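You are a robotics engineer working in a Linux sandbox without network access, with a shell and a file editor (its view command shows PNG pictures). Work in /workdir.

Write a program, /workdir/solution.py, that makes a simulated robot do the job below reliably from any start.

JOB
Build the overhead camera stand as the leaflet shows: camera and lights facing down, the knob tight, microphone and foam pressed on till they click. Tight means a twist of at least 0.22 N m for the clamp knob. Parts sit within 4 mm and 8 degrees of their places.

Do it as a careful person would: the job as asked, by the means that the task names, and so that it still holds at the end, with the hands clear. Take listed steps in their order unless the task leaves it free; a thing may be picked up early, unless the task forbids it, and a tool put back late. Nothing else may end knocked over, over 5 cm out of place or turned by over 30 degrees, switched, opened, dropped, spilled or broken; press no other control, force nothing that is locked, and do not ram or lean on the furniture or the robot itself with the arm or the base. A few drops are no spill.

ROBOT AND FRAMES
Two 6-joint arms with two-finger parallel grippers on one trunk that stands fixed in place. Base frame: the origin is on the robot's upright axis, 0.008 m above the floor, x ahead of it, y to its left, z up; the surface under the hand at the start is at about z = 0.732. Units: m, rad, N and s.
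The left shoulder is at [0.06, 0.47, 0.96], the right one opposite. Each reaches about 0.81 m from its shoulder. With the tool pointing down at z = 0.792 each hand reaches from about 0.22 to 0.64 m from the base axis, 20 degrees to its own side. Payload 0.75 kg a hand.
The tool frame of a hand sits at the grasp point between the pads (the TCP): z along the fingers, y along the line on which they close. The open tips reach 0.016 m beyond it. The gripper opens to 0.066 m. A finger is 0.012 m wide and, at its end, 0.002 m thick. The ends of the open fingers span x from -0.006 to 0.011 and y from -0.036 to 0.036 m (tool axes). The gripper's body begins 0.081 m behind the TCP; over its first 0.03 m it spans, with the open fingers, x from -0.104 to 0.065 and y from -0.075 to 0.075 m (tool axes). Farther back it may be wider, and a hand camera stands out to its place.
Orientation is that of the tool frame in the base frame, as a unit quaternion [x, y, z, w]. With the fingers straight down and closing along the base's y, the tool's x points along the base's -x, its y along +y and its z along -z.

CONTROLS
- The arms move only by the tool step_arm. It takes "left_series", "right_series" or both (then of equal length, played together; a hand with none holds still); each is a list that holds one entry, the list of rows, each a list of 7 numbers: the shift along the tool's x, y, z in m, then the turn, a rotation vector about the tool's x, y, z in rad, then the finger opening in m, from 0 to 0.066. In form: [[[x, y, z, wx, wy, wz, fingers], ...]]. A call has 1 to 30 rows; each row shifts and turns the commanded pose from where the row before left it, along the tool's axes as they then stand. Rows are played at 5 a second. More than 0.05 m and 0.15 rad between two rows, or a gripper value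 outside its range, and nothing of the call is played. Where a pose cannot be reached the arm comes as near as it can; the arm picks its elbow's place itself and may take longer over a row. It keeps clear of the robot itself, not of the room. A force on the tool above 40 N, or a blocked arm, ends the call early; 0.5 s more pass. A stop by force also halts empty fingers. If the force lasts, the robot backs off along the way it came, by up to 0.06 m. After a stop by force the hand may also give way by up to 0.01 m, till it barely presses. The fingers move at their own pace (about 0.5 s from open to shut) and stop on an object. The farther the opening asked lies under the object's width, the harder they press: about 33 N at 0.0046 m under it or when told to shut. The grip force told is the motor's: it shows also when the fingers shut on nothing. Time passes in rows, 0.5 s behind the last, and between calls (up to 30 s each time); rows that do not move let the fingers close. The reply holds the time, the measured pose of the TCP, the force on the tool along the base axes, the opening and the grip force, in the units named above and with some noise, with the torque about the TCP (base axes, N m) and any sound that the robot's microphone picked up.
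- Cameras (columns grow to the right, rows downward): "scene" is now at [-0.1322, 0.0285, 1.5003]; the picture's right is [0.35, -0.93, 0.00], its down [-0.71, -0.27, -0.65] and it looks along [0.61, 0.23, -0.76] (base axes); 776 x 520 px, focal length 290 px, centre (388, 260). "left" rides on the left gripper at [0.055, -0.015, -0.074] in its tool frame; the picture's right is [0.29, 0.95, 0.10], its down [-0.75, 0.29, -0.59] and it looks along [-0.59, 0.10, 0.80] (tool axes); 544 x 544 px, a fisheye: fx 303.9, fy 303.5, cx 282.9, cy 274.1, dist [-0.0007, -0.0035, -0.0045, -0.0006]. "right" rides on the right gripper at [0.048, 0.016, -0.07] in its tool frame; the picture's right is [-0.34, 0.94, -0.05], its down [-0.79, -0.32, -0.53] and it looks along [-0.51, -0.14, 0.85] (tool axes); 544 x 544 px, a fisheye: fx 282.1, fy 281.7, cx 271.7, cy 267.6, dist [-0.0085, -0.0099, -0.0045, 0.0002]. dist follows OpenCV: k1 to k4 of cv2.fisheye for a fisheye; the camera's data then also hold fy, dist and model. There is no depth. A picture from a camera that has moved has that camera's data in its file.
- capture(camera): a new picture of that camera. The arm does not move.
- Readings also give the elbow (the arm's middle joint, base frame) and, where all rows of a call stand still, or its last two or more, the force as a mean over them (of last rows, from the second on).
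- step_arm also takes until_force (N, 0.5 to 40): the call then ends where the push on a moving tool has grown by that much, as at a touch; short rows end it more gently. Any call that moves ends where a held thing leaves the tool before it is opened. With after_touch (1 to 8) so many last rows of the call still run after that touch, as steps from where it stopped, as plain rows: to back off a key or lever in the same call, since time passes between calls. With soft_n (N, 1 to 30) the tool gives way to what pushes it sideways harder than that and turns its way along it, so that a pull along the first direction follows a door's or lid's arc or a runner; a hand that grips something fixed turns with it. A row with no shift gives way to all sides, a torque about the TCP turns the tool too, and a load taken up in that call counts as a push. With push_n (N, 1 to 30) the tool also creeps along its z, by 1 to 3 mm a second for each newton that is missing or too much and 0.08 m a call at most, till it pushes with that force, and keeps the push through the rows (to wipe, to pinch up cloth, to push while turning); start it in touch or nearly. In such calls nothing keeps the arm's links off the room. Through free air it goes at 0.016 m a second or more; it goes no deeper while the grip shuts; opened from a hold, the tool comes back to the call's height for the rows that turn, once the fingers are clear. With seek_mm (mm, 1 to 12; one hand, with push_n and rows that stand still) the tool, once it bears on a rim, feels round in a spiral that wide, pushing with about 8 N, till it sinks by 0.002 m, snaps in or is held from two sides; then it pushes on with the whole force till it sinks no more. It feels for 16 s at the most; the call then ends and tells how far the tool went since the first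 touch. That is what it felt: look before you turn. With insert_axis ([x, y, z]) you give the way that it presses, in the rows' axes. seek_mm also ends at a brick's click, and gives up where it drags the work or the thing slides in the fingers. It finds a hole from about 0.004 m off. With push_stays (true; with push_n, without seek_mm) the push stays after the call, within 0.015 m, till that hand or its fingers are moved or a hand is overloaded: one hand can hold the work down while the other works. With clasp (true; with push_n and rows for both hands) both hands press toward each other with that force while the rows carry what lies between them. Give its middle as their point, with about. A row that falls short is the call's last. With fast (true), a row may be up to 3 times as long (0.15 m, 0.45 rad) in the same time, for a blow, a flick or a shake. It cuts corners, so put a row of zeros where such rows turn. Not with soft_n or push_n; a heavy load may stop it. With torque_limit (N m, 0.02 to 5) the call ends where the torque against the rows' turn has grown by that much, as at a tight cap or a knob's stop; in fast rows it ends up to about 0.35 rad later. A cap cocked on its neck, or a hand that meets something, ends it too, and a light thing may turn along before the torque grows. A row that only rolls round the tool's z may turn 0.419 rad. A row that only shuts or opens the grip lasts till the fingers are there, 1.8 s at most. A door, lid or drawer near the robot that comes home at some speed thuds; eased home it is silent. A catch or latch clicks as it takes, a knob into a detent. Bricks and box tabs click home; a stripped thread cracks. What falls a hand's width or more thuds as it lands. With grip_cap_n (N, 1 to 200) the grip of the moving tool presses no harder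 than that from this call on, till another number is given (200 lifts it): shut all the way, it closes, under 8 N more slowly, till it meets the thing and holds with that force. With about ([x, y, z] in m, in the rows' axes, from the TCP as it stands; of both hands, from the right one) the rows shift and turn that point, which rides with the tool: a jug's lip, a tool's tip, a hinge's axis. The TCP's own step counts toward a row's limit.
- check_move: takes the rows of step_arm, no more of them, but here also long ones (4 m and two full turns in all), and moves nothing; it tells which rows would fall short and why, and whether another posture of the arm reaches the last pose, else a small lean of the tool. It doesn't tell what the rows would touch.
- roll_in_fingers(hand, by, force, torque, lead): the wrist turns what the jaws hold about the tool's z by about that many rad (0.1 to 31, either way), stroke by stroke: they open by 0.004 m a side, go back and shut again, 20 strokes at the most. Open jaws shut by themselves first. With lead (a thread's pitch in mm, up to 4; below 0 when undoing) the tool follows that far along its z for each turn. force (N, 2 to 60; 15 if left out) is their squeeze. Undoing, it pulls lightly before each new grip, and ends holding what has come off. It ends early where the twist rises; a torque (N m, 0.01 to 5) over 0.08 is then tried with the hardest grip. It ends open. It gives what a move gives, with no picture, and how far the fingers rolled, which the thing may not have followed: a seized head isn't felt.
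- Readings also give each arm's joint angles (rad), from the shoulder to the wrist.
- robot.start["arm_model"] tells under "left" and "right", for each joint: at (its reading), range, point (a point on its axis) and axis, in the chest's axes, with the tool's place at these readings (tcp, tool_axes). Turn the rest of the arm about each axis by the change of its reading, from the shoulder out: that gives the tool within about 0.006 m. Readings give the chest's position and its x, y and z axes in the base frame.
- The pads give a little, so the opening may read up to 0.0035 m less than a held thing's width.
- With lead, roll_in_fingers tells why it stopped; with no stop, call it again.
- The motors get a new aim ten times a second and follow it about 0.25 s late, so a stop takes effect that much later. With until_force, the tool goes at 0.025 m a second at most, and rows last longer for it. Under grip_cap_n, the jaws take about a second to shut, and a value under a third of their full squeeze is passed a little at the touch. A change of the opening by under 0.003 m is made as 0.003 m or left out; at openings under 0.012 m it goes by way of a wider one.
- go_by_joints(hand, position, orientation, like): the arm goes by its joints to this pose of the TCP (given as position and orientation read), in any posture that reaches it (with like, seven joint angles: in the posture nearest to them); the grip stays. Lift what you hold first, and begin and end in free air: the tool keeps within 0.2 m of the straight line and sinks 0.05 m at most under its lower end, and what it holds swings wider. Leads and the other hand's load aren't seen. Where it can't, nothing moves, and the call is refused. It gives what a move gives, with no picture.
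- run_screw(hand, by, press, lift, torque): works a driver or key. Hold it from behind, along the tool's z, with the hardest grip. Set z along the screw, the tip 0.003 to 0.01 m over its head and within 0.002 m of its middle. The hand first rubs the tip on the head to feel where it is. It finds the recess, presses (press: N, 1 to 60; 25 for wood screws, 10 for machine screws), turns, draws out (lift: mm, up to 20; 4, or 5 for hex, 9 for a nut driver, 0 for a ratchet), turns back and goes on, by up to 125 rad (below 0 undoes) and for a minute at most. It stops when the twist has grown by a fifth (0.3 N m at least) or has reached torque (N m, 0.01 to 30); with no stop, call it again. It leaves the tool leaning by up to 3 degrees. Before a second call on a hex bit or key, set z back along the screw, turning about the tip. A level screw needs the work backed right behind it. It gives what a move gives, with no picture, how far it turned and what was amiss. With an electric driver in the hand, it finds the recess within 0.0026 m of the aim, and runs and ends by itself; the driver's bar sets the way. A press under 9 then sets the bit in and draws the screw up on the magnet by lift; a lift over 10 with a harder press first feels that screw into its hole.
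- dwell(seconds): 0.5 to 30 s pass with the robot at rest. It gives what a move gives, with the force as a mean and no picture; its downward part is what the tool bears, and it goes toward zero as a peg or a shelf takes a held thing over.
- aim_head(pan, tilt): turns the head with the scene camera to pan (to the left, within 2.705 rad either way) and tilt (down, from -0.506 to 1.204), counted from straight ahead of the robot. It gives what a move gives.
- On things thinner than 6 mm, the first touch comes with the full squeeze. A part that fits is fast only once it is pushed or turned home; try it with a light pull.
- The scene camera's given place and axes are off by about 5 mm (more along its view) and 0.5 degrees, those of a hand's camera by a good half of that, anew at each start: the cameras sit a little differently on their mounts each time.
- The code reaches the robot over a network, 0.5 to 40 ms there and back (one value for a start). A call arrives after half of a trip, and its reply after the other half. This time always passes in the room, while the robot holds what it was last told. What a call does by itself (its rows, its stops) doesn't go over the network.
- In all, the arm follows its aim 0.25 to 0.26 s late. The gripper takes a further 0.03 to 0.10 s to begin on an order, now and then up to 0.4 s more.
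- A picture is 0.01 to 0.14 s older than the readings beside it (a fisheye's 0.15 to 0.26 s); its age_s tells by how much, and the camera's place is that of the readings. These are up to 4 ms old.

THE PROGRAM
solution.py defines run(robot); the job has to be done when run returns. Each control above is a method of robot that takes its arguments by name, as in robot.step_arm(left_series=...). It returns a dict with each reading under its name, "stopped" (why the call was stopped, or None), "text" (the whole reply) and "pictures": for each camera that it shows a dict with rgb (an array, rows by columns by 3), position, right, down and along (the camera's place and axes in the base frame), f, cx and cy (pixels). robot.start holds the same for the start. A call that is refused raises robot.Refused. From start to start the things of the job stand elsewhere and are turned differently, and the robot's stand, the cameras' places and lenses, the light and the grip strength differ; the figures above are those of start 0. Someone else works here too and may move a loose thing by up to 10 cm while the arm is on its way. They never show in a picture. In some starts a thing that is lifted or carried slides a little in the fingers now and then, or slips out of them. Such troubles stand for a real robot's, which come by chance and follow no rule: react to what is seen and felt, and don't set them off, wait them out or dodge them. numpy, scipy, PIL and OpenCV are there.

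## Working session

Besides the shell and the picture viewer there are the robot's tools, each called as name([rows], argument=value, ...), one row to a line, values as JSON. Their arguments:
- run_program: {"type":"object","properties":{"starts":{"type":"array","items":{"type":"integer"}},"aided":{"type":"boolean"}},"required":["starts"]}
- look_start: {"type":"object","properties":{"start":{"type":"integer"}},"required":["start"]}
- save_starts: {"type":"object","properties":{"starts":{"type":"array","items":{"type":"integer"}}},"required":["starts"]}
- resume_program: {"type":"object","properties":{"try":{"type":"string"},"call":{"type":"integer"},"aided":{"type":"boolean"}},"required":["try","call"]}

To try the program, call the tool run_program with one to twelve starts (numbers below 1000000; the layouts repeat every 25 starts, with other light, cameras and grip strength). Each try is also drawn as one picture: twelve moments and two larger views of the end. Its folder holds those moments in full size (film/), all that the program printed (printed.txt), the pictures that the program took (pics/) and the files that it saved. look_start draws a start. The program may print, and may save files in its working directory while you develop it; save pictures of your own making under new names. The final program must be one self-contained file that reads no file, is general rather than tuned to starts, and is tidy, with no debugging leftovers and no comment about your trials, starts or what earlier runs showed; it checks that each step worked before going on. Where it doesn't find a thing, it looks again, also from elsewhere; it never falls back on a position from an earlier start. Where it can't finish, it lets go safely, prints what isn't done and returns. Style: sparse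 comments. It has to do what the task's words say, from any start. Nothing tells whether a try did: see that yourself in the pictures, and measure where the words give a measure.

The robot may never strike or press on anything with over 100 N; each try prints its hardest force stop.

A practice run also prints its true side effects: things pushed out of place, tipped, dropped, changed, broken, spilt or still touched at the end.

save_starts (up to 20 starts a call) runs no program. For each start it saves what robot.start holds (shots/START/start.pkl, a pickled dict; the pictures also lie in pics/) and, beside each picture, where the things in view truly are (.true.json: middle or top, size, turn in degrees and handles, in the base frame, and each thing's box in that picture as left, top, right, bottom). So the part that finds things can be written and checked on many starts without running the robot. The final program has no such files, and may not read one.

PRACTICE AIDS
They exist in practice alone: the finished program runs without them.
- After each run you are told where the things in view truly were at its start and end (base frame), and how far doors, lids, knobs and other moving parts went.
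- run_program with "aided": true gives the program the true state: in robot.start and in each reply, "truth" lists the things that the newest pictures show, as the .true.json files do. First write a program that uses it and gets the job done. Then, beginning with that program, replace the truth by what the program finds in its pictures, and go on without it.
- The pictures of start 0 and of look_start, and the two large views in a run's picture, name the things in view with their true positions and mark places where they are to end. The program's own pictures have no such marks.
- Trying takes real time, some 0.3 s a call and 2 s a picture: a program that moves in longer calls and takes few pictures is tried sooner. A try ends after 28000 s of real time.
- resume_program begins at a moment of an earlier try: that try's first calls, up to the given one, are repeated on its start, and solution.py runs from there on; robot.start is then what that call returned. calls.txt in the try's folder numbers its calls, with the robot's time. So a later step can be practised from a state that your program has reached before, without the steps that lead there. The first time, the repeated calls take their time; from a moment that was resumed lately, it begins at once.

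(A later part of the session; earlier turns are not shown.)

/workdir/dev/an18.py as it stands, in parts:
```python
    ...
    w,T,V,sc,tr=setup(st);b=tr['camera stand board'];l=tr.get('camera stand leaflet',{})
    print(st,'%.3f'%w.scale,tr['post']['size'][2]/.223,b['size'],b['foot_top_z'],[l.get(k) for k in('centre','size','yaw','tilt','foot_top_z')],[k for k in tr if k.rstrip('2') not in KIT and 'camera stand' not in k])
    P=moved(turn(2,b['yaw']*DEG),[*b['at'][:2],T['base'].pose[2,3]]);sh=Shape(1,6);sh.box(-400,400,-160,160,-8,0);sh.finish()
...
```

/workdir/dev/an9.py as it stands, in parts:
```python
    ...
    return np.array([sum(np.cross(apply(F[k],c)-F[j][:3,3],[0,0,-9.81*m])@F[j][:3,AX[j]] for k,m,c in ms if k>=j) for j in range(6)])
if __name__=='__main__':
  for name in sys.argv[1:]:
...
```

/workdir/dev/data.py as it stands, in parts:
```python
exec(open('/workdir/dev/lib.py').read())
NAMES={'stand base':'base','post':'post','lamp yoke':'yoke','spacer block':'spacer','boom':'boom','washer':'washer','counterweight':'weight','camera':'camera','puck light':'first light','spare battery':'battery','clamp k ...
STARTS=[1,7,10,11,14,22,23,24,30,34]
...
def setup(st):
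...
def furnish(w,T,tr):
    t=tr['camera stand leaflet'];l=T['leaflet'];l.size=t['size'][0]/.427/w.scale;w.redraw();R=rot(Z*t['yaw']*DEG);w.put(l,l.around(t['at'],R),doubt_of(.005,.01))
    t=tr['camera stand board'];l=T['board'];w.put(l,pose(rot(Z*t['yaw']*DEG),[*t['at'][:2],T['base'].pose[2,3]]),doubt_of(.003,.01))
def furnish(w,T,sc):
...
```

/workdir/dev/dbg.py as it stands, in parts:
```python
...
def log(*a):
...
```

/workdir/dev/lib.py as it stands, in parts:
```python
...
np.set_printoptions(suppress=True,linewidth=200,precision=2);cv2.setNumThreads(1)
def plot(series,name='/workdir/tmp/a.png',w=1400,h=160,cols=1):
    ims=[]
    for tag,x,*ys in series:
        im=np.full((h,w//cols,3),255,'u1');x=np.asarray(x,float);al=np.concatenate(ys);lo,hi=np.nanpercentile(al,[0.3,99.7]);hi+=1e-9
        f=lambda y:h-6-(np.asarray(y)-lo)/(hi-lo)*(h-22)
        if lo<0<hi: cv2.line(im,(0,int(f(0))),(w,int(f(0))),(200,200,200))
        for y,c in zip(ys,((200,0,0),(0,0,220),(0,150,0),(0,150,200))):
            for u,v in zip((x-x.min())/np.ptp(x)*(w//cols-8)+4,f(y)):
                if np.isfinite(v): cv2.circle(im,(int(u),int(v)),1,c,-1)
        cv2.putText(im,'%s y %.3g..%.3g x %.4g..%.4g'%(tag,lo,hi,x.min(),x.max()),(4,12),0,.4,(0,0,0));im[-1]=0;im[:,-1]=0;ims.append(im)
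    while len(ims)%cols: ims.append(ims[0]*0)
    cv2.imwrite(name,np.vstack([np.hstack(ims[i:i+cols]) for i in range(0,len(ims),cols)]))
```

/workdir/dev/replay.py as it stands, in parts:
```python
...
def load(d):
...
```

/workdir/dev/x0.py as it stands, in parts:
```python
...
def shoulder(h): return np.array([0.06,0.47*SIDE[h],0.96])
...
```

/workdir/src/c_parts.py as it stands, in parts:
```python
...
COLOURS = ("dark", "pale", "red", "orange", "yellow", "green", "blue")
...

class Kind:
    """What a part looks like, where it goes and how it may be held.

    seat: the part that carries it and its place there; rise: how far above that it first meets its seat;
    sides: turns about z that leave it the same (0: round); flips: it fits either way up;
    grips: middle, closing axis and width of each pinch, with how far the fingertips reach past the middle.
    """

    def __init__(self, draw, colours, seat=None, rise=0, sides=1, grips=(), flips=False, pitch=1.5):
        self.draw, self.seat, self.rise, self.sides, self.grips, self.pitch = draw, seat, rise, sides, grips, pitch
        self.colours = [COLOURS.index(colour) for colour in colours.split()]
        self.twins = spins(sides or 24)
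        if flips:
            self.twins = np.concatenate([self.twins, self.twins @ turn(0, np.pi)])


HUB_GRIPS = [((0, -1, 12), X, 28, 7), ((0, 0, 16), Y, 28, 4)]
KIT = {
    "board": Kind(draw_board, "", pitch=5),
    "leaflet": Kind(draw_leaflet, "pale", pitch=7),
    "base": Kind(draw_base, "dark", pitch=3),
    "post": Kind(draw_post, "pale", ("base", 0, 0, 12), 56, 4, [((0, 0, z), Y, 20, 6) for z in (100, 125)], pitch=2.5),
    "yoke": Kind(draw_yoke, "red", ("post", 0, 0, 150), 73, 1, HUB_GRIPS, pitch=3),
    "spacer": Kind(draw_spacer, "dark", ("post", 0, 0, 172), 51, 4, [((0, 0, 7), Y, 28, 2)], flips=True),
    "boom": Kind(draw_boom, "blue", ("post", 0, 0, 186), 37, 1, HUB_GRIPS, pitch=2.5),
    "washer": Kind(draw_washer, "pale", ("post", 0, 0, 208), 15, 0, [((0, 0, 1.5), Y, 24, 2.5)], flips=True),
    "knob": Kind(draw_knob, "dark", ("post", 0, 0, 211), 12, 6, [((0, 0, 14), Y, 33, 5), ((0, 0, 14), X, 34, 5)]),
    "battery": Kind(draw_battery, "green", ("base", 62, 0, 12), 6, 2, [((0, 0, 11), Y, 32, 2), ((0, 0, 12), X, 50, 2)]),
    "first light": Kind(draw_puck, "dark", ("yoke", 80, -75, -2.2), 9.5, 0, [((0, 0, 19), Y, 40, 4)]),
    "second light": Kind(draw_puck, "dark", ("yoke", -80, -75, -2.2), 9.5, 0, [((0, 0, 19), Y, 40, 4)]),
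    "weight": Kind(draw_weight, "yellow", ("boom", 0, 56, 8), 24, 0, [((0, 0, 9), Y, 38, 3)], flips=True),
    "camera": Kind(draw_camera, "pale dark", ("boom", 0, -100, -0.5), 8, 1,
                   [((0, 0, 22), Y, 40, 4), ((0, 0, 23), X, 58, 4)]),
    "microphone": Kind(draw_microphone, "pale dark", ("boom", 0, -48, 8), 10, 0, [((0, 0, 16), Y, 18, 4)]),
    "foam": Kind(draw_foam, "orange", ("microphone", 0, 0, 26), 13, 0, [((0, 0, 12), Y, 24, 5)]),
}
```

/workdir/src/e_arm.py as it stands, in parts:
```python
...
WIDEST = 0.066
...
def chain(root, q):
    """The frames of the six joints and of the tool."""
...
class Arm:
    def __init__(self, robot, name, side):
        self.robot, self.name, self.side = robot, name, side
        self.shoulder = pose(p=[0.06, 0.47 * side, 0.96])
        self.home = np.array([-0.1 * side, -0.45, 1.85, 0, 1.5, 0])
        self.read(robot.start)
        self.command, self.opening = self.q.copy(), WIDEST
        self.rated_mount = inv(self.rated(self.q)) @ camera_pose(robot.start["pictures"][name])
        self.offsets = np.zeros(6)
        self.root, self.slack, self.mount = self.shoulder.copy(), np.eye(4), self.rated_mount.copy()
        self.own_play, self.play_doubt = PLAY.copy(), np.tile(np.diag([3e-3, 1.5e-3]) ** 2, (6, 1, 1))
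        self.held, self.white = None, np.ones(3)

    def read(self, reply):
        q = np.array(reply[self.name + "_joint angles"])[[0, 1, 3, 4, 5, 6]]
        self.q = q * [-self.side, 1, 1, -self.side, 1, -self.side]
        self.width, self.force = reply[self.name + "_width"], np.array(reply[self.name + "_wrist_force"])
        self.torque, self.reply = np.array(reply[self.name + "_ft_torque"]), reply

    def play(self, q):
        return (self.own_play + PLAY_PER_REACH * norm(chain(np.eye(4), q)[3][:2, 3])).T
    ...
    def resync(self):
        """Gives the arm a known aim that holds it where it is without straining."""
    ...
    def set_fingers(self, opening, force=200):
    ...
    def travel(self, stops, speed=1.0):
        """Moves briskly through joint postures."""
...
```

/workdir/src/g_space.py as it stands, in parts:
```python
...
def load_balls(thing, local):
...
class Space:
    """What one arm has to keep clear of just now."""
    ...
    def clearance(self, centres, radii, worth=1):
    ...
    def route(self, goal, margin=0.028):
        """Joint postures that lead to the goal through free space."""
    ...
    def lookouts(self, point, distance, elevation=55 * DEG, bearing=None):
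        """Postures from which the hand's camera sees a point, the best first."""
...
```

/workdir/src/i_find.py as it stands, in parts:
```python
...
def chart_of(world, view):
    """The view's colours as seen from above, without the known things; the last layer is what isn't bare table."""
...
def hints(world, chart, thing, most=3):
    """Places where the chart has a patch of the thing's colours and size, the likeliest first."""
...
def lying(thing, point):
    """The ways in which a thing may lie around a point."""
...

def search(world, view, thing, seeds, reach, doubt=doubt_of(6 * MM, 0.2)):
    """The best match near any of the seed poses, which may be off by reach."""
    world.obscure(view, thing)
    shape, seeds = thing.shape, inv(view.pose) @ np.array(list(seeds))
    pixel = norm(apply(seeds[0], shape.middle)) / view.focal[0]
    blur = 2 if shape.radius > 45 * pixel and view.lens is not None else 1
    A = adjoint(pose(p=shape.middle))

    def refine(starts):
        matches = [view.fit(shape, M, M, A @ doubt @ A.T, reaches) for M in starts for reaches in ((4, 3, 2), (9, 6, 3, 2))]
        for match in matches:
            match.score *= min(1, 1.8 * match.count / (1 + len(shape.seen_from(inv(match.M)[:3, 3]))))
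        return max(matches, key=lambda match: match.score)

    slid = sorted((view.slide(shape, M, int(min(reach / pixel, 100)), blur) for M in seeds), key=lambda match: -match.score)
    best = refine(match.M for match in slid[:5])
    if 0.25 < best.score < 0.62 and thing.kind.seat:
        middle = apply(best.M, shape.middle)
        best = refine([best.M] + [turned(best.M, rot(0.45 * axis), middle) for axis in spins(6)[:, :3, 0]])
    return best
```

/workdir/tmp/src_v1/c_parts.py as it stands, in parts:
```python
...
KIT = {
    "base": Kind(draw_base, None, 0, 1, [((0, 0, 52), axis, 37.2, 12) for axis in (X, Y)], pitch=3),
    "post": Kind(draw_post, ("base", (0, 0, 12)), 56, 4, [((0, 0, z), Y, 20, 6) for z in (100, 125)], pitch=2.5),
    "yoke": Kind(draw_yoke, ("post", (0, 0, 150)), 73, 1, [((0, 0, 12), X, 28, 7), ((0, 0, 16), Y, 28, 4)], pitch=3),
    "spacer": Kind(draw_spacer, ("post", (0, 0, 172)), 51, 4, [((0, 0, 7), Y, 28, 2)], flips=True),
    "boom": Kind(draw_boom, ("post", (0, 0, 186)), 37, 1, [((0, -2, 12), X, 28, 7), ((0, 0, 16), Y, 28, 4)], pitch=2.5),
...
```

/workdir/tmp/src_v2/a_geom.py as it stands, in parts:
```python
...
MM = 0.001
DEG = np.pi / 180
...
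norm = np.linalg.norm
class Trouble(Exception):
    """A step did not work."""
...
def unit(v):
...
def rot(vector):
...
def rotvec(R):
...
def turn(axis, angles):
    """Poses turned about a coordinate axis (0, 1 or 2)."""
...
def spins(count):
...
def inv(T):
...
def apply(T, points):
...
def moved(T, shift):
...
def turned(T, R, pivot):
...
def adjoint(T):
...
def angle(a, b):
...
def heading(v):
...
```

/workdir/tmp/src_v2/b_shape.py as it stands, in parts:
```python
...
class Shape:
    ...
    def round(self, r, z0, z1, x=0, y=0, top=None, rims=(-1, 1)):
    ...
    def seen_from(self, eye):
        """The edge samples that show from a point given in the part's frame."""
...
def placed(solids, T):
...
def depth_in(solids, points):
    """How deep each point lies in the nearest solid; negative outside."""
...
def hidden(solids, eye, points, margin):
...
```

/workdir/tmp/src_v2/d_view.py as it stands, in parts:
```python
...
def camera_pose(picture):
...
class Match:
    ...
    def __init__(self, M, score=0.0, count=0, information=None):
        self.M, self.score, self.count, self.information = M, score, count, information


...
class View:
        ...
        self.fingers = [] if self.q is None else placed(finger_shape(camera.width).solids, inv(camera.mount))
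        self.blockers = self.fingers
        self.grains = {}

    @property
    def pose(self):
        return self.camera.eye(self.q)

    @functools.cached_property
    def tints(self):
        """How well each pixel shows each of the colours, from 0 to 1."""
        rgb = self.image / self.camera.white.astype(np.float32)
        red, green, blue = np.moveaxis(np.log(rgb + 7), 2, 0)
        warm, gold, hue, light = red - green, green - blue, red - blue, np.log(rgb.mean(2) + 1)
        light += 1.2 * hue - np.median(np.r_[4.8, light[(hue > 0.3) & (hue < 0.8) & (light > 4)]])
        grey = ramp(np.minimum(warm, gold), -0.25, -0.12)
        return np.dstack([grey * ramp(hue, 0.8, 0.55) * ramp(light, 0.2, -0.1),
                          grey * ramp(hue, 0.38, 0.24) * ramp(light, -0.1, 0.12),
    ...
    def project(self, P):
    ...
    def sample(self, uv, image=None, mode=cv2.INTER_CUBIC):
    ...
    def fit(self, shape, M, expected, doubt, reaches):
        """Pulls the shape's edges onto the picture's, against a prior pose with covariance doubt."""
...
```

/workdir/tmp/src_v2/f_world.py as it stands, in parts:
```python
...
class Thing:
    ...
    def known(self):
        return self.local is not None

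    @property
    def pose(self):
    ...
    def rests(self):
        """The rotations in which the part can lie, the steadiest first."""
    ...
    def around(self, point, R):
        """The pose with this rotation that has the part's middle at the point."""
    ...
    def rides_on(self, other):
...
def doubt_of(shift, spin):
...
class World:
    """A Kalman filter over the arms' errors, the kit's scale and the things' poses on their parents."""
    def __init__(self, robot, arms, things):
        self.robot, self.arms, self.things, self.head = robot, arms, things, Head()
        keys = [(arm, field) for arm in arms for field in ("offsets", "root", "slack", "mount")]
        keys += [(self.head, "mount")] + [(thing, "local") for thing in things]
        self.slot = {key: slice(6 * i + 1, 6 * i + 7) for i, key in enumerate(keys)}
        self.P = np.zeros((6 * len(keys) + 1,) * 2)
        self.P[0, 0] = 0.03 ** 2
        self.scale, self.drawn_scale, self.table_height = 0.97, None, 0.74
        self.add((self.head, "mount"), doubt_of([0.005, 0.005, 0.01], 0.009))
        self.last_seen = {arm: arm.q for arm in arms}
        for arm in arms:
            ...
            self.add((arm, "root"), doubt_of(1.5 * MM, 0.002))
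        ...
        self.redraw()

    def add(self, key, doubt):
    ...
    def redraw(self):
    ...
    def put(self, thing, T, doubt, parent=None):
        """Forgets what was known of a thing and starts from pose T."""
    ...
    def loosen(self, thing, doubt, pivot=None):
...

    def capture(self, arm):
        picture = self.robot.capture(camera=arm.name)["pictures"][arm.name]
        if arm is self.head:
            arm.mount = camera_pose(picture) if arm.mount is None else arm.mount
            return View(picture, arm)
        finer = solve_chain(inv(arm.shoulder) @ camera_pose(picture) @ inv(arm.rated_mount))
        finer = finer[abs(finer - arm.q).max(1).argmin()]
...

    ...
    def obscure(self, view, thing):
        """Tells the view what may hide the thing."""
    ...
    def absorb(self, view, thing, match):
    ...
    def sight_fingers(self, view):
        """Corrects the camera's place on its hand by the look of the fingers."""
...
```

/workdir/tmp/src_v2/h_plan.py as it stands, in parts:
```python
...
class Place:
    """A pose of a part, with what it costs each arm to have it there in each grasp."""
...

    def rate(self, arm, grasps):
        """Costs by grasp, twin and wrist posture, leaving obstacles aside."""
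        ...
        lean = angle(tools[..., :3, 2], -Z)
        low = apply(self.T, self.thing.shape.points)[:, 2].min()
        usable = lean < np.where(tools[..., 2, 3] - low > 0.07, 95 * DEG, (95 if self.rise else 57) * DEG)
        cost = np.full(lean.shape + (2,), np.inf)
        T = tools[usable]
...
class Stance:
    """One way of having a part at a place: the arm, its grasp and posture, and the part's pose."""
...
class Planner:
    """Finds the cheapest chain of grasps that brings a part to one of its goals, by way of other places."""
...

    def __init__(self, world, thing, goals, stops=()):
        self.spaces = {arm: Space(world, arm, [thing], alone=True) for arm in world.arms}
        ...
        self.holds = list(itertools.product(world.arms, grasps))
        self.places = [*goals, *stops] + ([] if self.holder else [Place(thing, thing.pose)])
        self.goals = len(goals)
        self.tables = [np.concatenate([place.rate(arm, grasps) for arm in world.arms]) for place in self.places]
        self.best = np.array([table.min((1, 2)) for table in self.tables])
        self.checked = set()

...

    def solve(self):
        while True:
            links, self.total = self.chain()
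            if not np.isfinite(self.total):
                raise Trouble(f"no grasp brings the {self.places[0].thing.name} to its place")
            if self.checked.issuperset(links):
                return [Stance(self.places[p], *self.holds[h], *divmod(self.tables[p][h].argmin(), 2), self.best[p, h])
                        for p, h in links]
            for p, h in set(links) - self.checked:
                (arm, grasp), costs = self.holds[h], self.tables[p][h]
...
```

```bash
cd /workdir && python3 - <<'EOF'
p='src/i_find.py';s=open(p).read()
a=s.index('def search')
s=s[:a]+'''def search(world, view, thing, seeds, reach, doubt=doubt_of(6 * MM, 0.2)):
    """The best match near any of the seed poses, which may be off to the side by reach."""
    world.obscure(view, thing)
    shape, seeds, up = thing.shape, inv(view.pose) @ np.array(list(seeds)), view.pose[2, :3]
    pixel = norm(apply(seeds[0], shape.middle)) / view.focal[0]
    blur = 2 if shape.radius > 45 * pixel and reach > 0.01 and view.lens is not None else 1
    A = adjoint(pose(p=shape.middle))

    def slide(M):
        match = view.slide(shape, M, int(min(reach / pixel, 100)), blur)
        before, after = apply(M, shape.middle), apply(match.M, shape.middle)
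        if unit(after) @ up < -0.45:
            match.M = moved(match.M, after * (before @ up / (after @ up) - 1))
        return match

    def refine(starts):
        matches = [view.fit(shape, M, M, A @ doubt @ A.T, reaches) for M in starts for reaches in ((4, 3, 2), (9, 6, 3, 2))]
        for match in matches:
            match.score *= min(1, 1.8 * match.count / (1 + len(shape.seen_from(inv(match.M)[:3, 3]))))
        return max(matches, key=lambda match: match.score)

    slid = sorted(map(slide, seeds), key=lambda match: -match.score)
    best = refine([seeds[0]] + [match.M for match in slid[:5]])
    if 0.25 < best.score < 0.7 and doubt[3, 3] > 0.01:
        middle = apply(best.M, shape.middle)
        best = refine([best.M] + [turned(best.M, rot(0.4 * axis), middle) for axis in spins(6)[:, :3, 0]])
    return best


LEVEL = doubt_of([0.015, 0.015, 0.02], [0.002, 0.002, 0.1])
PLAIN_FIRST = ("base", "yoke", "boom", "battery", "weight", "foam", "camera", "post", "first light", "second light",
               "microphone", "spacer", "knob", "washer")


class Scout:
    """Moves the cameras about, finds the things and keeps track of them."""

    def __init__(self, robot):
        self.robot, self.arms = robot, [Arm(robot, "left", 1), Arm(robot, "right", -1)]
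        self.things = {name: Thing(name, kind) for name, kind in KIT.items()}
        self.board, self.leaflet, self.base = (self.things[name] for name in ("board", "leaflet", "base"))
        self.world = World(robot, self.arms, list(self.things.values()))

    def other(self, arm):
        return self.arms[arm is self.arms[0]]

    def go(self, arm, q):
        arm.travel(Space(self.world, arm).route(q), 0.8 if arm.held else 1)

    def park(self, *arms):
        for arm in arms:
            if abs(arm.q - arm.home).max() > 0.1:
                self.go(arm, arm.home)

    def look(self, point, distance, arms=None, **how):
        """A picture of a point by the nearest hand that can see it."""
        for arm in arms or sorted(self.arms, key=lambda arm: (bool(arm.held), -arm.side * point[1])):
            self.park(self.other(arm))
            for q in itertools.islice(Space(self.world, arm).lookouts(point, distance, **how), 1):
                self.go(arm, q)
                if not arm.held and arm.opening < WIDEST:
                    arm.set_fingers(WIDEST)
                return self.world.capture(arm)
        raise Trouble("no hand can look there")

    def track(self, view, thing):
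        """Refines a thing's pose and tells whether the view shows it where it was thought to be."""
        match = self.world.match(view, thing)
        good = match.count >= 10 and match.score > 0.42 and match.surprise < 60
        log_match(self.world, view, thing, match, "track", good)
        if good:
            self.world.absorb(view, thing, match)
        return good

    def adopt(self, view, thing, match, parent=None, doubt=doubt_of(0.01, 0.2)):
        match.M[:3, 3] *= self.world.scale / self.world.drawn_scale
        self.world.put(thing, view.pose @ match.M, doubt, parent)
        self.world.absorb(view, thing, match)

    def recognise(self, view, thing, point, reach, seeds=(), least=0.55):
        """Tries to find the thing lying near a point."""
        doubt = LEVEL if thing is self.base else doubt_of(6 * MM, 0.2)
        match = search(self.world, view, thing, [*seeds, *lying(thing, point)], reach, doubt)
        foot = apply(view.pose @ match.M, thing.shape.points)[:, 2].min() - self.world.table_height
        good = match.score > least and (foot > -0.012 and (foot < 0.04 or seeds) or thing is self.base)
        log_match(self.world, view, thing, match, "recognise foot %.0f" % (foot / MM), good)
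        if good:
            self.adopt(view, thing, match, doubt=doubt)
        return good

    def scan(self, view):
        """Takes in what a view shows, and returns leads to the missing things: strength, place and thing."""
        world, eye, leads = self.world, view.pose[:3, 3], []
        for thing in sorted(world.things, key=lambda thing: thing is not self.base):
            if thing.known and thing.parent is None and thing is not self.leaflet and view.lens is not None:
                if norm(thing.middle - eye) < 0.27 + 1.5 * thing.shape.radius:
                    world.loosen(thing, doubt_of([0.3 * MM, 0.3 * MM, 0.1 * MM], [3e-4, 3e-4, 0.002]))
                    self.track(view, thing)
        missing = [self.things[name] for name in PLAIN_FIRST if self.things[name].local is None]
        chart = chart_of(world, view) if missing else None
        for thing in missing:
            for strength, point in hints(world, chart, thing):
                strength *= self.credit(eye, point)
                if strength > 0.3 and not thing.known and norm(point - eye) < 0.3 + 2 * thing.shape.radius:
                    self.recognise(view, thing, point, 0.02)
                leads.append((strength, point, thing))
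        return leads

    def credit(self, eye, point):
        """How likely a patch of colour is a missing part rather than the leaflet, the room or a known one."""
        if any(depth_in(placed(thing.shape.solids, thing.pose), point[None] - 4 * MM * Z)[0] > -4 * MM
               for thing in self.world.things if thing.known and thing.kind.seat):
            return 0
        on_leaflet = hidden(placed(self.leaflet.shape.solids, self.leaflet.pose), eye, point[None], 0.025)[0]
        off_board = -depth_in(placed(self.board.shape.solids, self.board.pose), point[None])[0]
        return (0.4 if on_leaflet else 1) * (0.4 if off_board > 0.09 else 1)

    def find(self, wanted, places=()):
        """Follows up the head's and the hands' leads, and combs the table, till the wanted things are known."""
        leads = self.scan(self.world.capture(self.world.head)) + [(2, point, wanted[0]) for point in places]
        for strength, xs, ys in ((0.42, (-0.27, 0, 0.27), (0.02,)), (0.3, (-0.4, -0.14, 0.14, 0.4), (-0.13, 0.16))):
            leads += [(strength, apply(self.board.pose, (x, y, 0.01)), None) for x in xs for y in ys]
        visited = []
        while not all(thing.known for thing in wanted):
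            leads = [(strength, point, thing) for strength, point, thing in leads
                     if (thing is None or thing in wanted and not thing.known) and strength > 0.1
                     and all(norm(point - place) > 0.04 for place in visited)]
            if not leads or len(visited) > 32:
                raise Trouble("can't find the " + ", ".join(thing.name for thing in wanted if not thing.known))
            point = max(leads, key=lambda lead: lead[0] - 0.4 * norm(lead[1] - (visited or [lead[1]])[-1]))[1]
            visited.append(point)
            log("lead", point, [(round(float(l[0]), 2), l[2] and l[2].name) for l in leads if l[1] is point])
            try:
                leads += self.scan(self.look(point, 0.23, elevation=65 * DEG))
            except Trouble:
                continue

    def calibrate(self, arm):
        """Learns the errors of an arm and its camera from the fingers and from three views of the base."""
        world, base = self.world, self.base
        view = world.capture(arm)
        view.balance()
        world.sight_fingers(view)
        outward, good = heading(base.middle - arm.shoulder[:3, 3]), 0
        for distance, elevation, side in ((0.28, 55, 0), (0.2, 40, 0.6), (0.22, 70, -0.8), (0.24, 45, -0.4), (0.3, 75, 0.4)):
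            view = self.look(base.middle, distance, [arm], elevation=elevation * DEG, bearing=outward + side)
            good += self.track(view, base) or self.recognise(view, base, base.middle, 0.11, [base.pose], 0.5)
            if good == 3:
                return
        raise Trouble(f"the {arm.name} camera doesn't show the base")

    def prepare(self):
        world, base = self.world, self.base
        for arm in self.arms:
            arm.resync()
            arm.travel([arm.home])
        for pan, tilt in ((0, 0.9), (0.2, 0.8), (-0.2, 1.0)):
            view = world.aim_head(pan, tilt)
            view.balance()
            if any(self.recognise(view, base, point + 0.025 * Z, 0.03, least=0.48)
                   for _, point in hints(world, chart_of(world, view), base, 5)):
                break
        else:
            raise Trouble("can't find the base")
        world.put(base, base.pose, LEVEL)
        for arm in self.arms:
            world.table_height = base.pose[2, 3] - 8 * MM
            self.calibrate(arm)
        self.track(view, base)
        self.furnish(view)
        log("prepared: scale", world.scale, "table", world.table_height, [a.offsets * 1000 for a in self.arms], [a.white for a in self.arms])
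        self.park(*self.arms)

    def furnish(self, view):
        """Finds the leaflet and the board in the head's picture."""
        world, eye, (x, y, _) = self.world, view.pose[:3, 3], self.base.middle
        world.table_height = z = self.base.pose[2, 3] - 8 * MM * world.scale
        seeds = [moved(turn(2, yaw * DEG), [0.7, 0, z + up]) for yaw in range(-114, -65, 8) for up in (-0.03, 0, 0.03)]
        T = view.pose @ search(world, view, self.leaflet, seeds, 0.3, doubt_of(0.04, [0.003, 0.003, 0.1])).M
        self.leaflet.size = np.clip((z - eye[2]) / (T[2, 3] - eye[2]), 0.85, 1.15)
        world.redraw()
        world.put(self.leaflet, moved(T, (self.leaflet.size - 1) * (T[:3, 3] - eye)), LEVEL)
        flat = doubt_of([0.008, 0.008, 0.5 * MM], [0.001, 0.001, 0.02])
        seeds = [moved(turn(2, yaw * DEG), [x + 0.05, y, self.base.pose[2, 3]]) for yaw in np.arange(-108, -71, 1.5)]
        world.put(self.board, view.pose @ search(world, view, self.board, seeds, 0.13, flat).M, flat)
        log_view(view, [self.board, self.leaflet, self.base], "furnish")
'''
open(p,'w').write(s)

p='src/d_view.py';s=open(p).read()
s=s.replace('''    @functools.cached_property
    def tints(self):''','''    def balance(self):
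        """Takes the camera's colour cast from the robot's own dark grey in the lower part of the picture."""
        pixels = self.image[300:, 120:-120].reshape(-1, 3)
        light = pixels.mean(1)
        dark = (light > 20) & (light < max(90, np.percentile(light, 10)))
        self.camera.white = np.median(pixels[dark] / light[dark, None], 0) * [0.97, 1, 1.03]

    @functools.cached_property
    def tints(self):''')
s=s.replace('''        self.M, self.score, self.count, self.information = M, score, count, information
''','''        self.M, self.score, self.count, self.information, self.surprise = M, score, count, information, 0.0
''')
open(p,'w').write(s)

p='src/f_world.py';s=open(p).read()
s=s.replace('''        return self.local is not None

''','''        return self.local is not None and (not isinstance(self.parent, Thing) or self.parent.known)

''')
s=s.replace('''        self.add((self.head, "mount"), doubt_of([0.005, 0.005, 0.01], 0.009))
''','')
s=s.replace('''        if arm is self.head:
            arm.mount = camera_pose(picture) if arm.mount is None else arm.mount
            return View(picture, arm)
''','''        if arm is self.head:
            arm.mount = camera_pose(picture) if arm.mount is None else arm.mount
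            return View(picture, arm)
''')
s=s.replace('''    def capture(self, arm):''','''    def aim_head(self, pan, tilt):
        self.robot.aim_head(pan=pan, tilt=tilt)
        self.head.mount = None
        self.add((self.head, "mount"), doubt_of([0.005, 0.005, 0.01], 0.009))
        return self.capture(self.head)

    def capture(self, arm):''')
open(p,'w').write(s)
EOF
cat > dev/an24.py <<'EOF'
exec(open('/workdir/dev/data.py').read())
for st in STARTS:
    w,T,V,sc,tr=setup(st);r=[]
    for v in [sc]+[v for v in V if v.tag=='home']:
        o=v.camera.white.copy();v.balance();r.append(v.camera.white/o)
    print(st,*r)
EOF
python3 dev/an24.py
```

```text
1 [0.99 1.   1.01] [1.08 1.02 0.89] [1.05 1.02 0.94]
7 [1. 1. 1.] [1.02 1.01 0.98] [1.06 1.01 0.92]
10 [0.99 1.   1.  ] [1.1 1.  0.9] [1.08 1.01 0.9 ]
11 [0.99 1.01 1.  ] [1.06 1.02 0.92] [1.06 1.01 0.93]
14 [1. 1. 1.] [1.06 1.01 0.93] [1.04 1.02 0.95]
22 [1.01 0.99 0.99] [1.06 1.01 0.92] [1.08 1.01 0.91]
23 [1.01 1.   1.  ] [1.05 1.   0.94] [1.05 1.   0.95]
24 [0.99 1.01 1.01] [1.07 1.   0.92] [1.06 1.01 0.93]
30 [1. 1. 1.] [1.02 1.   0.97] [1.07 1.   0.92]
34 [1. 1. 1.] [1.08 1.02 0.91] [1.08 1.   0.91]
```

```bash
cd /workdir && python3 - <<'EOF'
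p='src/d_view.py';s=open(p).read()
a=s.index('    def balance');b=s.index('    @functools.cached_property\n    def tints')
s=s[:a]+'''    def balance(self, uv):
        """Takes the camera's colour cast from places that are mostly grey."""
        pixels = self.sample(uv[None])[0].clip(1)
        self.camera.white = np.median(pixels / pixels.mean(1, keepdims=True), 0)

'''+s[b:]
open(p,'w').write(s)
p='src/i_find.py';s=open(p).read()
s=s.replace('''        view = world.capture(arm)
        view.balance()
        world.sight_fingers(view)
''','''        world.sight_fingers(world.capture(arm))
''')
s=s.replace('''            if good == 3:
                return
''','''            if good == 3:
                return view.balance(view.spots(base.shape, inv(view.pose) @ base.pose)[0])
''')
s=s.replace('''            view.balance()
            if any''','''            view.balance(view.project(apply(inv(view.pose), [(0.1, y, 0.74) for y in np.linspace(-0.3, 0.3, 25)])))
            if any''')
s=s.replace('''        self.furnish(view)
''','''        view.balance(view.spots(base.shape, inv(view.pose) @ base.pose)[0])
        self.furnish(view)
''')
open(p,'w').write(s)

p='src/h_plan.py';s=open(p).read()
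s=s.replace('''    def rate(self, arm, grasps):''','''    def rate(self, arm, grasps, floor):''')
s=s.replace('''        low = apply(self.T, self.thing.shape.points)[:, 2].min()
        usable = lean < np.where(tools[..., 2, 3] - low > 0.07, 95 * DEG, (95 if self.rise else 57) * DEG)
''','''        usable = lean < np.where(tools[..., 2, 3] - floor > 0.08, 95 * DEG, 61 * DEG)
''')
s=s.replace("place.rate(arm, grasps) for","place.rate(arm, grasps, world.table_height) for")
open(p,'w').write(s)

p='src/c_parts.py';s=open(p).read()
a=s.index('class Kind')
s=s[:a]+'''class Kind:
    """What a part looks like, where it goes and how it may be held.

    seat: the part that carries it and its place there; rise: how far above that it first meets its seat,
    of which lead is a loose fit; drop: how far above its seat it has to be let go; press: how hard it is pressed on;
    sides: turns about z that leave it the same (0: round); flips: it fits either way up;
    grips: middle, closing axis and width of each pinch, with how far the fingertips reach past the middle.
    """

    def __init__(self, draw, colours, seat=None, rise=0, sides=1, grips=(), flips=False, pitch=1.5,
                 lead=0, drop=0, clicks=False):
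        self.draw, self.seat, self.sides, self.grips, self.pitch = draw, seat, sides, grips, pitch
        self.heights, self.clicks = np.array([rise, rise - lead, drop]) * MM, clicks
        self.colours = [COLOURS.index(colour) for colour in colours.split()]
        self.keyed = sides in (1, 2, 4)
        self.twins = spins(sides or 24)
        if flips:
            self.twins = np.concatenate([self.twins, self.twins @ turn(0, np.pi)])


HUB_GRIPS = [((0, -1, 12), X, 28, 7), ((0, 0, 16), Y, 28, 4)]
KIT = {
    "board": Kind(draw_board, "", pitch=5),
    "leaflet": Kind(draw_leaflet, "pale", pitch=7),
    "base": Kind(draw_base, "dark", pitch=3),
    "post": Kind(draw_post, "pale", ("base", 0, 0, 12), 55.5, 4, [((0, 0, z), Y, 20, 6) for z in (100, 125)], pitch=2.5),
    "yoke": Kind(draw_yoke, "red", ("post", 0, 0, 150), 73, 1, HUB_GRIPS, pitch=3, lead=16),
    "spacer": Kind(draw_spacer, "dark", ("post", 0, 0, 172), 51, 4, [((0, 0, 7), Y, 28, 2)], flips=True, lead=16),
    "boom": Kind(draw_boom, "blue", ("post", 0, 0, 186), 37, 1, HUB_GRIPS, pitch=2.5, lead=16),
    "washer": Kind(draw_washer, "pale", ("post", 0, 0, 208), 15, 0, [((0, 0, 1.5), Y, 24, b) for b in (2.5, 0.9)],
                   flips=True, drop=4),
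    "knob": Kind(draw_knob, "dark", ("post", 0, 0, 211), 12, 6, [((0, 0, 14), Y, 33, 5), ((0, 0, 14), X, 34, 5)]),
    "battery": Kind(draw_battery, "green", ("base", 62, 0, 12), 6, 2, [((0, 0, 11), Y, 32, 2), ((0, 0, 12), X, 50, 2)]),
    "first light": Kind(draw_puck, "dark", ("yoke", 80, -75, -2.2), 9.5, 0, [((0, 0, 19), Y, 40, 4)]),
    "second light": Kind(draw_puck, "dark", ("yoke", -80, -75, -2.2), 9.5, 0, [((0, 0, 19), Y, 40, 4)]),
    "weight": Kind(draw_weight, "yellow", ("boom", 0, 56, 8), 24, 0, [((0, 0, 9), Y, 38, 3)], flips=True),
    "camera": Kind(draw_camera, "pale dark", ("boom", 0, -100, -0.5), 8, 1,
                   [((0, 0, 22), Y, 40, 4), ((0, 0, 23), X, 58, 4)]),
    "microphone": Kind(draw_microphone, "pale dark", ("boom", 0, -48, 8), 10, 0, [((0, 0, 16), Y, 18, 4)], clicks=True),
    "foam": Kind(draw_foam, "orange", ("microphone", 0, 0, 26), 13, 0, [((0, 0, 12), Y, 24, 5)], clicks=True),
}
'''
open(p,'w').write(s)

p='src/e_arm.py';s=open(p).read()
s=s.replace('''        self.read(robot.start)
''','''        self.sounds = ""
        self.read(robot.start)
''')
s=s.replace('''reply[self.name + "_ft_torque"]), reply
''','''reply[self.name + "_ft_torque"]), reply
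        self.sounds += str(reply.get("heard", ""))
''')
open(p,'w').write(s)
EOF
cat > src/j_build.py <<'EOF'


# ---------------------------------------------------------------- building

STEPS = [["post"], ["yoke"], ["spacer"], ["boom"], ["washer"], ["knob"],
         ["battery", "first light", "second light", "weight", "camera"], ["microphone"], ["foam"]]
PROBES = np.vstack([np.zeros((2, 3)), spins(6)[[0, 2, 4, 1, 3, 5], :3, 0], 2 * spins(12)[1::2, :3, 0]]) * MM
THREAD = 1.25 * MM / (2 * np.pi)
TIGHT = 0.4


class Builder(Scout):
    def __init__(self, robot):
        super().__init__(robot)
        self.knob, self.clicked, self.unconfirmed = self.things["knob"], set(), set()

    def carrier(self, thing):
        return self.things[thing.kind.seat[0]]

    def seat(self, thing):
        return self.carrier(thing).pose @ pose(p=np.array(thing.kind.seat[1:]) * self.world.scale * MM)

    def stand(self):
        return [thing for thing in self.world.things if thing.known and thing.rides_on(self.base)]

    def misfit(self, thing):
        """How far a part is beside its seat, above it and turned against it."""
        D = inv(self.seat(thing)) @ thing.pose @ thing.twins
        turns = norm(rotvec(D[:, :3, :3]), axis=1) if thing.kind.keyed else angle(D[:, :3, 2], Z)
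        D = D[turns.argmin()]
        return norm(D[:2, 3]), D[2, 3], turns.min()

    def seated(self, thing):
        aside, above, askew = self.misfit(thing)
        log("  misfit", thing.name, "%.1f %.1f %.1f" % (aside / MM, above / MM, askew / DEG))
        return aside < 3 * MM and -4 * MM < above < (10 if thing is self.knob else 2.6) * MM and askew < 6.5 * DEG

    def engaged(self, thing):
        """How far the part has to rise to be clear of its seat."""
        aside, above, _ = self.misfit(thing)
        return max(0, thing.kind.heights[0] * self.world.scale - above) if aside < 0.015 and above > -0.01 else 0

    def goals(self, thing):
        rise, _, drop = thing.kind.heights * self.world.scale
        return [Place(thing, self.seat(thing) @ S, rise, drop) for S in spins(24)[:4 if thing is self.knob else 1]]

    def stops(self, thing):
        """Free places on the board and the base where a part can be put down and gripped anew."""
        space, places = Space(self.world, None, [thing], alone=True), []
        spots = [apply(self.base.pose, np.array([0, -90, 12]) * self.world.scale * MM)]
        spots += [apply(self.board.pose, (x, y, 0)) for x in np.arange(-0.3, 0.31, 0.02) for y in np.arange(-0.1, 0.11, 0.02)]
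        spots = np.array(spots)
        upright = angle((thing.pose @ thing.twins)[:, :3, 2], Z).min() < 1
        for R in thing.rests:
            if upright and R[2, 2] < 0 and not thing.parent:
                continue
            count = 8 if abs(R[2, 2]) < 0.99 or thing.kind.sides == 1 else 3 if thing.kind.sides else 1
            for S in turn(2, np.arange(count) * (np.pi / 4 if count == 8 else 1.2)):
                T = thing.around(np.zeros(3), S[:3, :3] @ R)
                T = moved(T, spots - apply(T, thing.shape.points)[:, 2].min() * Z)
                outline = apply(T, load_balls(thing, np.eye(4))[::2, :3])
                outline[..., 2] = spots[:, 2:] + 3 * MM
                ring = [space.clearance(outline + 0.012 * way, 0) for way in [0 * X, *spins(5)[:, :3, 0]]]
                room = space.clearance(outline + 0.017 * Z, 0) + 0.2 * space.clearance(outline + 0.1 * Z, 0)
                costs = np.where(np.min(ring, 0) > 1.5 * MM, 5 * norm(spots[:, :2] - [0.42, 0], axis=1) - 100 * room, np.inf)
                for _ in range(2 if count == 8 else 4):
                    i = costs.argmin()
                    if np.isfinite(costs[i]):
                        places.append(Place(thing, T[i], cost=4 + costs[i] + 2 * (R is not thing.rests[0])))
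                    costs[norm(spots - spots[i], axis=1) < 0.13] = np.inf
        return places

    def plan(self, thing):
        """The stances that bring a part from where it is to its seat."""
        lift = self.engaged(thing)
        planner = Planner(self.world, thing, self.goals(thing), lift=lift)
        if planner.solve() > 14:
            planner = Planner(self.world, thing, self.goals(thing), self.stops(thing), lift)
            if not np.isfinite(planner.solve()):
                raise Trouble(f"no grasp brings the {thing.name} to its place")
        log("plan", thing.name, [(s.arm.name, s.T[:3, 3], "lean %.0f" % (angle((s.T @ s.grasp.T)[:3, 2], -Z) / DEG), "w %.0f" % (s.grasp.width / MM), round(float(s.cost), 1)) for s in planner.stances])
        return planner.stances
EOF
python3 - <<'EOF'
p='/workdir/src/h_plan.py';s=open(p).read()
s=s.replace("goals, stops=()):","goals, stops=(), lift=0.0):").replace("[Place(thing, thing.pose)]","[Place(thing, thing.pose, lift)]")
s=s.replace('''    def solve(self):
        while True:
            links, self.total = self.chain()
            if not np.isfinite(self.total):
                raise Trouble(f"no grasp brings the {self.places[0].thing.name} to its place")
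            if self.checked.issuperset(links):
                return [Stance(self.places[p], *self.holds[h], *divmod(self.tables[p][h].argmin(), 2), self.best[p, h])
                        for p, h in links]
''','''    def solve(self):
        """Checks the cheapest chains for obstacles till one stands, and returns its cost."""
        while True:
            links, total = self.chain()
            if not np.isfinite(total) or self.checked.issuperset(links):
                self.stances = [Stance(self.places[p], *self.holds[h], *divmod(self.tables[p][h].argmin(), 2), self.best[p, h])
                                for p, h in links]
                return total
''')
s=s.replace("self.checked = set()","self.checked, self.stances = set(), []")
open(p,'w').write(s)
p='/workdir/dev/lib.py';s=open(p).read()
s=s.replace("def plot(","def log(*a): pass\ndef log_match(*a): pass\ndef log_view(*a): pass\ndef plot(",1)
open(p,'w').write(s)
EOF
cat > dev/plan25.py <<'EOF'
exec(open('/workdir/dev/data.py').read())
def truth_builder(st):
    class R: start=pickle.load(open('/workdir/shots/%d/start.pkl'%st,'rb'))
    b=Builder(R);w=b.world;tr={}
    for c in('scene','left','right'):
        for t in json.load(open('/workdir/shots/%d/pics/000_%s.true.json'%(st,c)))['things']:
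            n=NAMES.get(t['name'],t['name'])
            if n=='first light' and n in tr and norm(np.subtract(tr[n]['centre'],t['centre']))>.01: n='second light'
            tr[n]=t
    w.scale=tr['base']['size'][0]/.2;w.redraw();z=tr['base']['foot_top_z'][0];w.table_height=z-.008
    for n,t in tr.items():
        n={'camera stand leaflet':'leaflet','camera stand board':'board'}.get(n,n)
        if n not in b.things: continue
        th=b.things[n];R=rot(Z*t['yaw']*DEG)
        if n in('camera','yoke'): R=R@[r for r in th.rests if r[2,2]>.9][0]
        if t['tilt']>45: R=R@rot(X*t['tilt']*DEG)
        T=th.around(np.array(t['centre']),R)
        if n=='board': T[2,3]=z
        else: T[2,3]+=t['foot_top_z'][0]-apply(T,th.shape.points)[:,2].min()*(n!='base')-T[2,3]*(n=='base')
        w.put(th,T,LEVEL)
    if not b.things['washer'].known: w.put(b.things['washer'],b.board.pose@pose(p=np.array([-235,-30,7])*w.scale*MM),LEVEL)
    for a in b.arms: a.q=a.home
    return b
if __name__=='__main__':
  for st in eval(sys.argv[1]):
    b=truth_builder(st);r=[];t0=time.time()
    for n in sum(STEPS,[]):
        th=b.things[n]
        if th.known and (len(sys.argv)<3 or n in sys.argv[2:]):
            try: P=b.plan(th);r.append(n[:3]+' '+','.join('%s%.0f:%.0f'%(s.arm.name[0],angle((s.T@s.grasp.T)[:3,2],-Z)/DEG,s.cost) for s in P))
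            except Trouble: r.append(n.upper()+' NONE')
        b.world.put(th,b.seat(th),LEVEL,b.carrier(th))
    print(st,' | '.join(r),'%.0fs'%(time.time()-t0),flush=True)
EOF
(python3 dev/plan25.py "range(0,25,2)" > tmp/p0.txt 2>&1 &  python3 dev/plan25.py "range(1,25,2)" > tmp/p1.txt 2>&1; wait); sort -n tmp/p0.txt tmp/p1.txt
```

```text
           ~~~~~~^^^^
    try: P=b.plan(th);r.append(n[:3]+' '+','.join('%s%.0f:%.0f'%(s.arm.name[0],angle((s.T@s.grasp.T)[:3,2],-Z)/DEG,s.cost) for s in P))
  File "/workdir/dev/plan25.py", line 30, in <module>
  File "src", line 1610, in stops
  File "src", line 1637, in plan
  File "src", line 67, in apply
0 pos r37:3,r52:3 | yok l0:0,l0:1 | spa l38:2,l38:2 | boo r38:1,r38:2 | was l0:0,l0:1 | kno l15:1,l15:0 | bat r60:5,r60:4 | fir l0:0,l0:0 | sec l0:0,l0:0 | wei l8:0,l7:1 | cam r47:3,r45:5 | mic r46:2,r45:3 | foa r30:1,r30:2 2s
Traceback (most recent call last):
TypeError: 'NoneType' object is not subscriptable
1 POST NONE | yok l22:1,l23:2 | spa l23:1,l23:1 | boo r23:1,r23:2,r23:1,r23:1 | was l23:1,l23:2 | kno l23:1,l23:1 | BATTERY NONE | fir l0:0,l0:0 | SECOND LIGHT NONE | wei l30:1,l30:2 | cam r31:2,r31:1,r40:5,r38:4 | MICROPHONE NONE | foa r37:2,r53:3 15s
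2 pos l23:3,l23:2,r45:3,r45:2 | yok l0:1,l0:0,l30:1,l30:3 | spa l23:1,l23:2 | BOOM NONE | was l23:1,l23:1 | kno l23:1,l22:1 | BATTERY NONE | fir l15:0,l15:1 | sec l0:1,l0:0 | wei l30:1,l30:4 | cam r14:0,r30:1 | mic r46:3,r45:4 | foa r30:1,r30:3 4s
3 pos r38:4,r53:3 | yok l38:2,l38:4,r45:3,r45:4 | spa l38:5,l52:4,r45:2,r45:3 | boo r38:2,r38:2 | was l45:4,l45:4 | kno l45:2,l45:3 | BATTERY NONE | fir l15:0,l47:2,r47:2,r15:1 | sec l15:0,l15:1 | wei r45:4,r45:5 | cam r1:1,r15:1 | mic r54:5,r38:2 | foa r22:1,r23:1 5s
4 POST NONE | yok l30:3,l30:2 | spa l30:4,l30:2 | boo r45:3,r45:3 | was l23:1,l23:1 | kno l22:1,l23:1 | bat r45:3,r45:3,r30:2,r60:6 | fir l23:1,l23:2 | sec l0:0,l0:0 | wei l30:2,l30:4 | cam r7:0,r23:1 | mic r15:1,r75:9 | foa r30:1,r30:2 3s
5 POST NONE | yok l15:1,l15:0,l22:3,l23:1,l45:3,l45:3 | spa l45:3,l45:3 | boo r23:1,r22:2,r52:5,r53:3 | was l38:2,l38:3 | kno l38:2,l38:2 | bat r38:2,r52:3,r30:1,r60:5 | fir r23:1,r23:1 | sec l8:0,l8:0 | wei l45:3,l45:3,r21:2,r75:8 | cam r14:1,r30:1 | mic r41:3,r53:5 | foa r38:2,r38:2 7s
6 POST NONE | yok l7:0,l7:0,l45:2,l45:4 | spa l45:4,l45:4 | BOOM NONE | was l30:1,l30:3 | kno l38:2,l37:2 | BATTERY NONE | fir l38:1,l38:2,r22:1,r22:1 | sec l7:0,l7:0 | wei r45:6,r47:3,l33:4,l75:7 | cam r22:1,r37:2 | mic r54:5,r37:3 | foa r45:2,r45:3 8s
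7 pos l30:4,l60:4 | yok l7:1,l8:1 | spa l8:0,l8:1 | boo r38:1,r38:2 | was l8:0,l8:0 | kno l7:0,l8:0 | BATTERY NONE | fir l0:0,l0:0 | sec l0:0,l0:0 | wei l23:2,l23:1 | cam r29:3,r45:4 | mic l24:2,l68:7 | foa l38:2,l38:2 3s
8 POST NONE | yok l7:0,l7:1 | spa l8:1,l7:1 | boo r15:0,r15:1,l45:3,l45:2 | was l7:1,l7:1 | kno l7:0,l7:0 | BATTERY NONE | fir l0:0,l0:0 | sec l11:0,l43:3,r28:1,r28:1,l39:2,l23:1 | wei l15:1,l15:1 | cam r29:1,r45:3 | mic r30:2,r60:5 | foa r52:3,r52:4 10s
9 POST NONE | yok l45:3,l45:3 | spa l45:4,l45:4 | boo r15:1,r15:1,r45:4,r45:2 | was l38:2,l38:3 | kno l37:2,l37:2 | bat r52:4,r38:2,r30:1,r60:5 | fir l15:0,l47:3,r47:3,r15:1 | sec l7:0,l7:0 | wei l45:3,l47:3,r33:4,r60:5 | cam r7:0,r22:1 | mic r38:7,r52:5 | foa r30:1,r30:2 9s
10 pos r37:3,r53:3 | yok l23:1,l23:1,r7:1,r8:1 | spa l38:3,l38:3 | boo r7:0,r8:0 | was l38:2,l38:3 | kno l38:3,l38:2 | BATTERY NONE | fir l7:0,l8:1 | sec l45:2,l45:5 | WEIGHT NONE | cam r14:0,r30:1 | mic r9:1,r83:8 | foa r22:1,r23:1 12s
11 pos r23:3,r68:5 | yok l37:3,l38:3 | spa r23:1,r23:2 | boo r30:1,r30:1 | was l30:1,l30:2 | kno l2:2,l45:2 | BATTERY NONE | fir l23:1,l23:3 | sec l0:0,l0:0 | wei r45:4,r45:4 | cam r1:0,r15:0 | mic r31:2,r60:5 | FOAM NONE 5s
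13 pos l38:4,l38:3,r45:3,r45:2 | yok l8:1,l7:0,r15:0,r15:2 | spa l30:2,l30:2 | boo r22:1,r23:1 | was l23:1,l23:2 | kno l30:2,l30:1 | BATTERY NONE | fir l42:2,l52:3,l22:1,l23:2 | sec l15:0,l15:1 | WEIGHT NONE | cam r8:0,r8:0 | mic r46:3,r45:3 | foa r7:0,r8:1 14s
15 pos l15:1,l75:6 | yok l15:0,l15:1 | spa l15:1,l15:1 | boo r45:3,r45:2 | was l15:1,l15:1 | kno l15:1,l15:0 | bat r0:0,r0:1,r52:5,r38:4,r30:4,r60:6 | fir l8:0,l8:1 | sec l0:0,l0:0 | wei l23:1,l23:2 | cam r46:3,r46:7,l46:5,l30:1 | mic r24:1,r68:6 | foa r38:2,r38:2 8s
17 POST NONE | yok l30:1,l30:2 | spa l30:2,l30:2 | boo r15:0,r15:1,r52:5,r53:5 | was l23:1,l23:2 | kno l22:1,l23:1 | bat r45:2,r45:2,r30:2,r60:5 | fir r15:0,r15:1 | sec l0:0,l0:0 | wei l38:2,l38:5 | cam r22:1,r38:1 | mic r8:1,r82:9 | foa r38:2,r38:3 4s
19 POST NONE | yok l15:0,l15:0,r38:3,r38:4 | spa l30:2,l30:2,r38:3,r38:3 | boo r30:1,r30:4,l38:4,l38:2,r38:5,r38:2 | was l38:2,l38:3 | kno l38:2,l38:3 | BATTERY NONE | fir l15:0,l47:3,r47:3,r15:1 | sec l7:0,l7:1 | wei r60:8,r60:4 | cam r7:0,r23:1 | mic r17:2,r82:9 | foa r30:1,r30:2 6s
21 pos r38:4,r52:3 | yok l8:1,l8:1 | spa l7:1,l8:1 | boo r45:2,r45:3 | was l7:1,l8:1 | kno l8:1,l8:0 | bat r45:2,r45:2,r30:2,r60:5 | fir l7:0,l8:0 | sec l0:0,l0:0 | WEIGHT NONE | cam r34:5,r34:3,r38:2,r38:2,r27:5,r27:2,r47:3,r45:4 | mic r24:1,r68:6 | FOAM NONE 13s
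23 POST NONE | yok l30:1,l30:2 | spa l30:2,l30:2 | boo r30:1,r30:1 | was l23:1,l23:1 | KNOB NONE | BATTERY NONE | fir l23:0,l22:2 | sec l0:0,l0:0 | wei l30:2,l30:4 | cam r1:0,r15:0 | mic r30:3,r60:5 | FOAM NONE 7s
```

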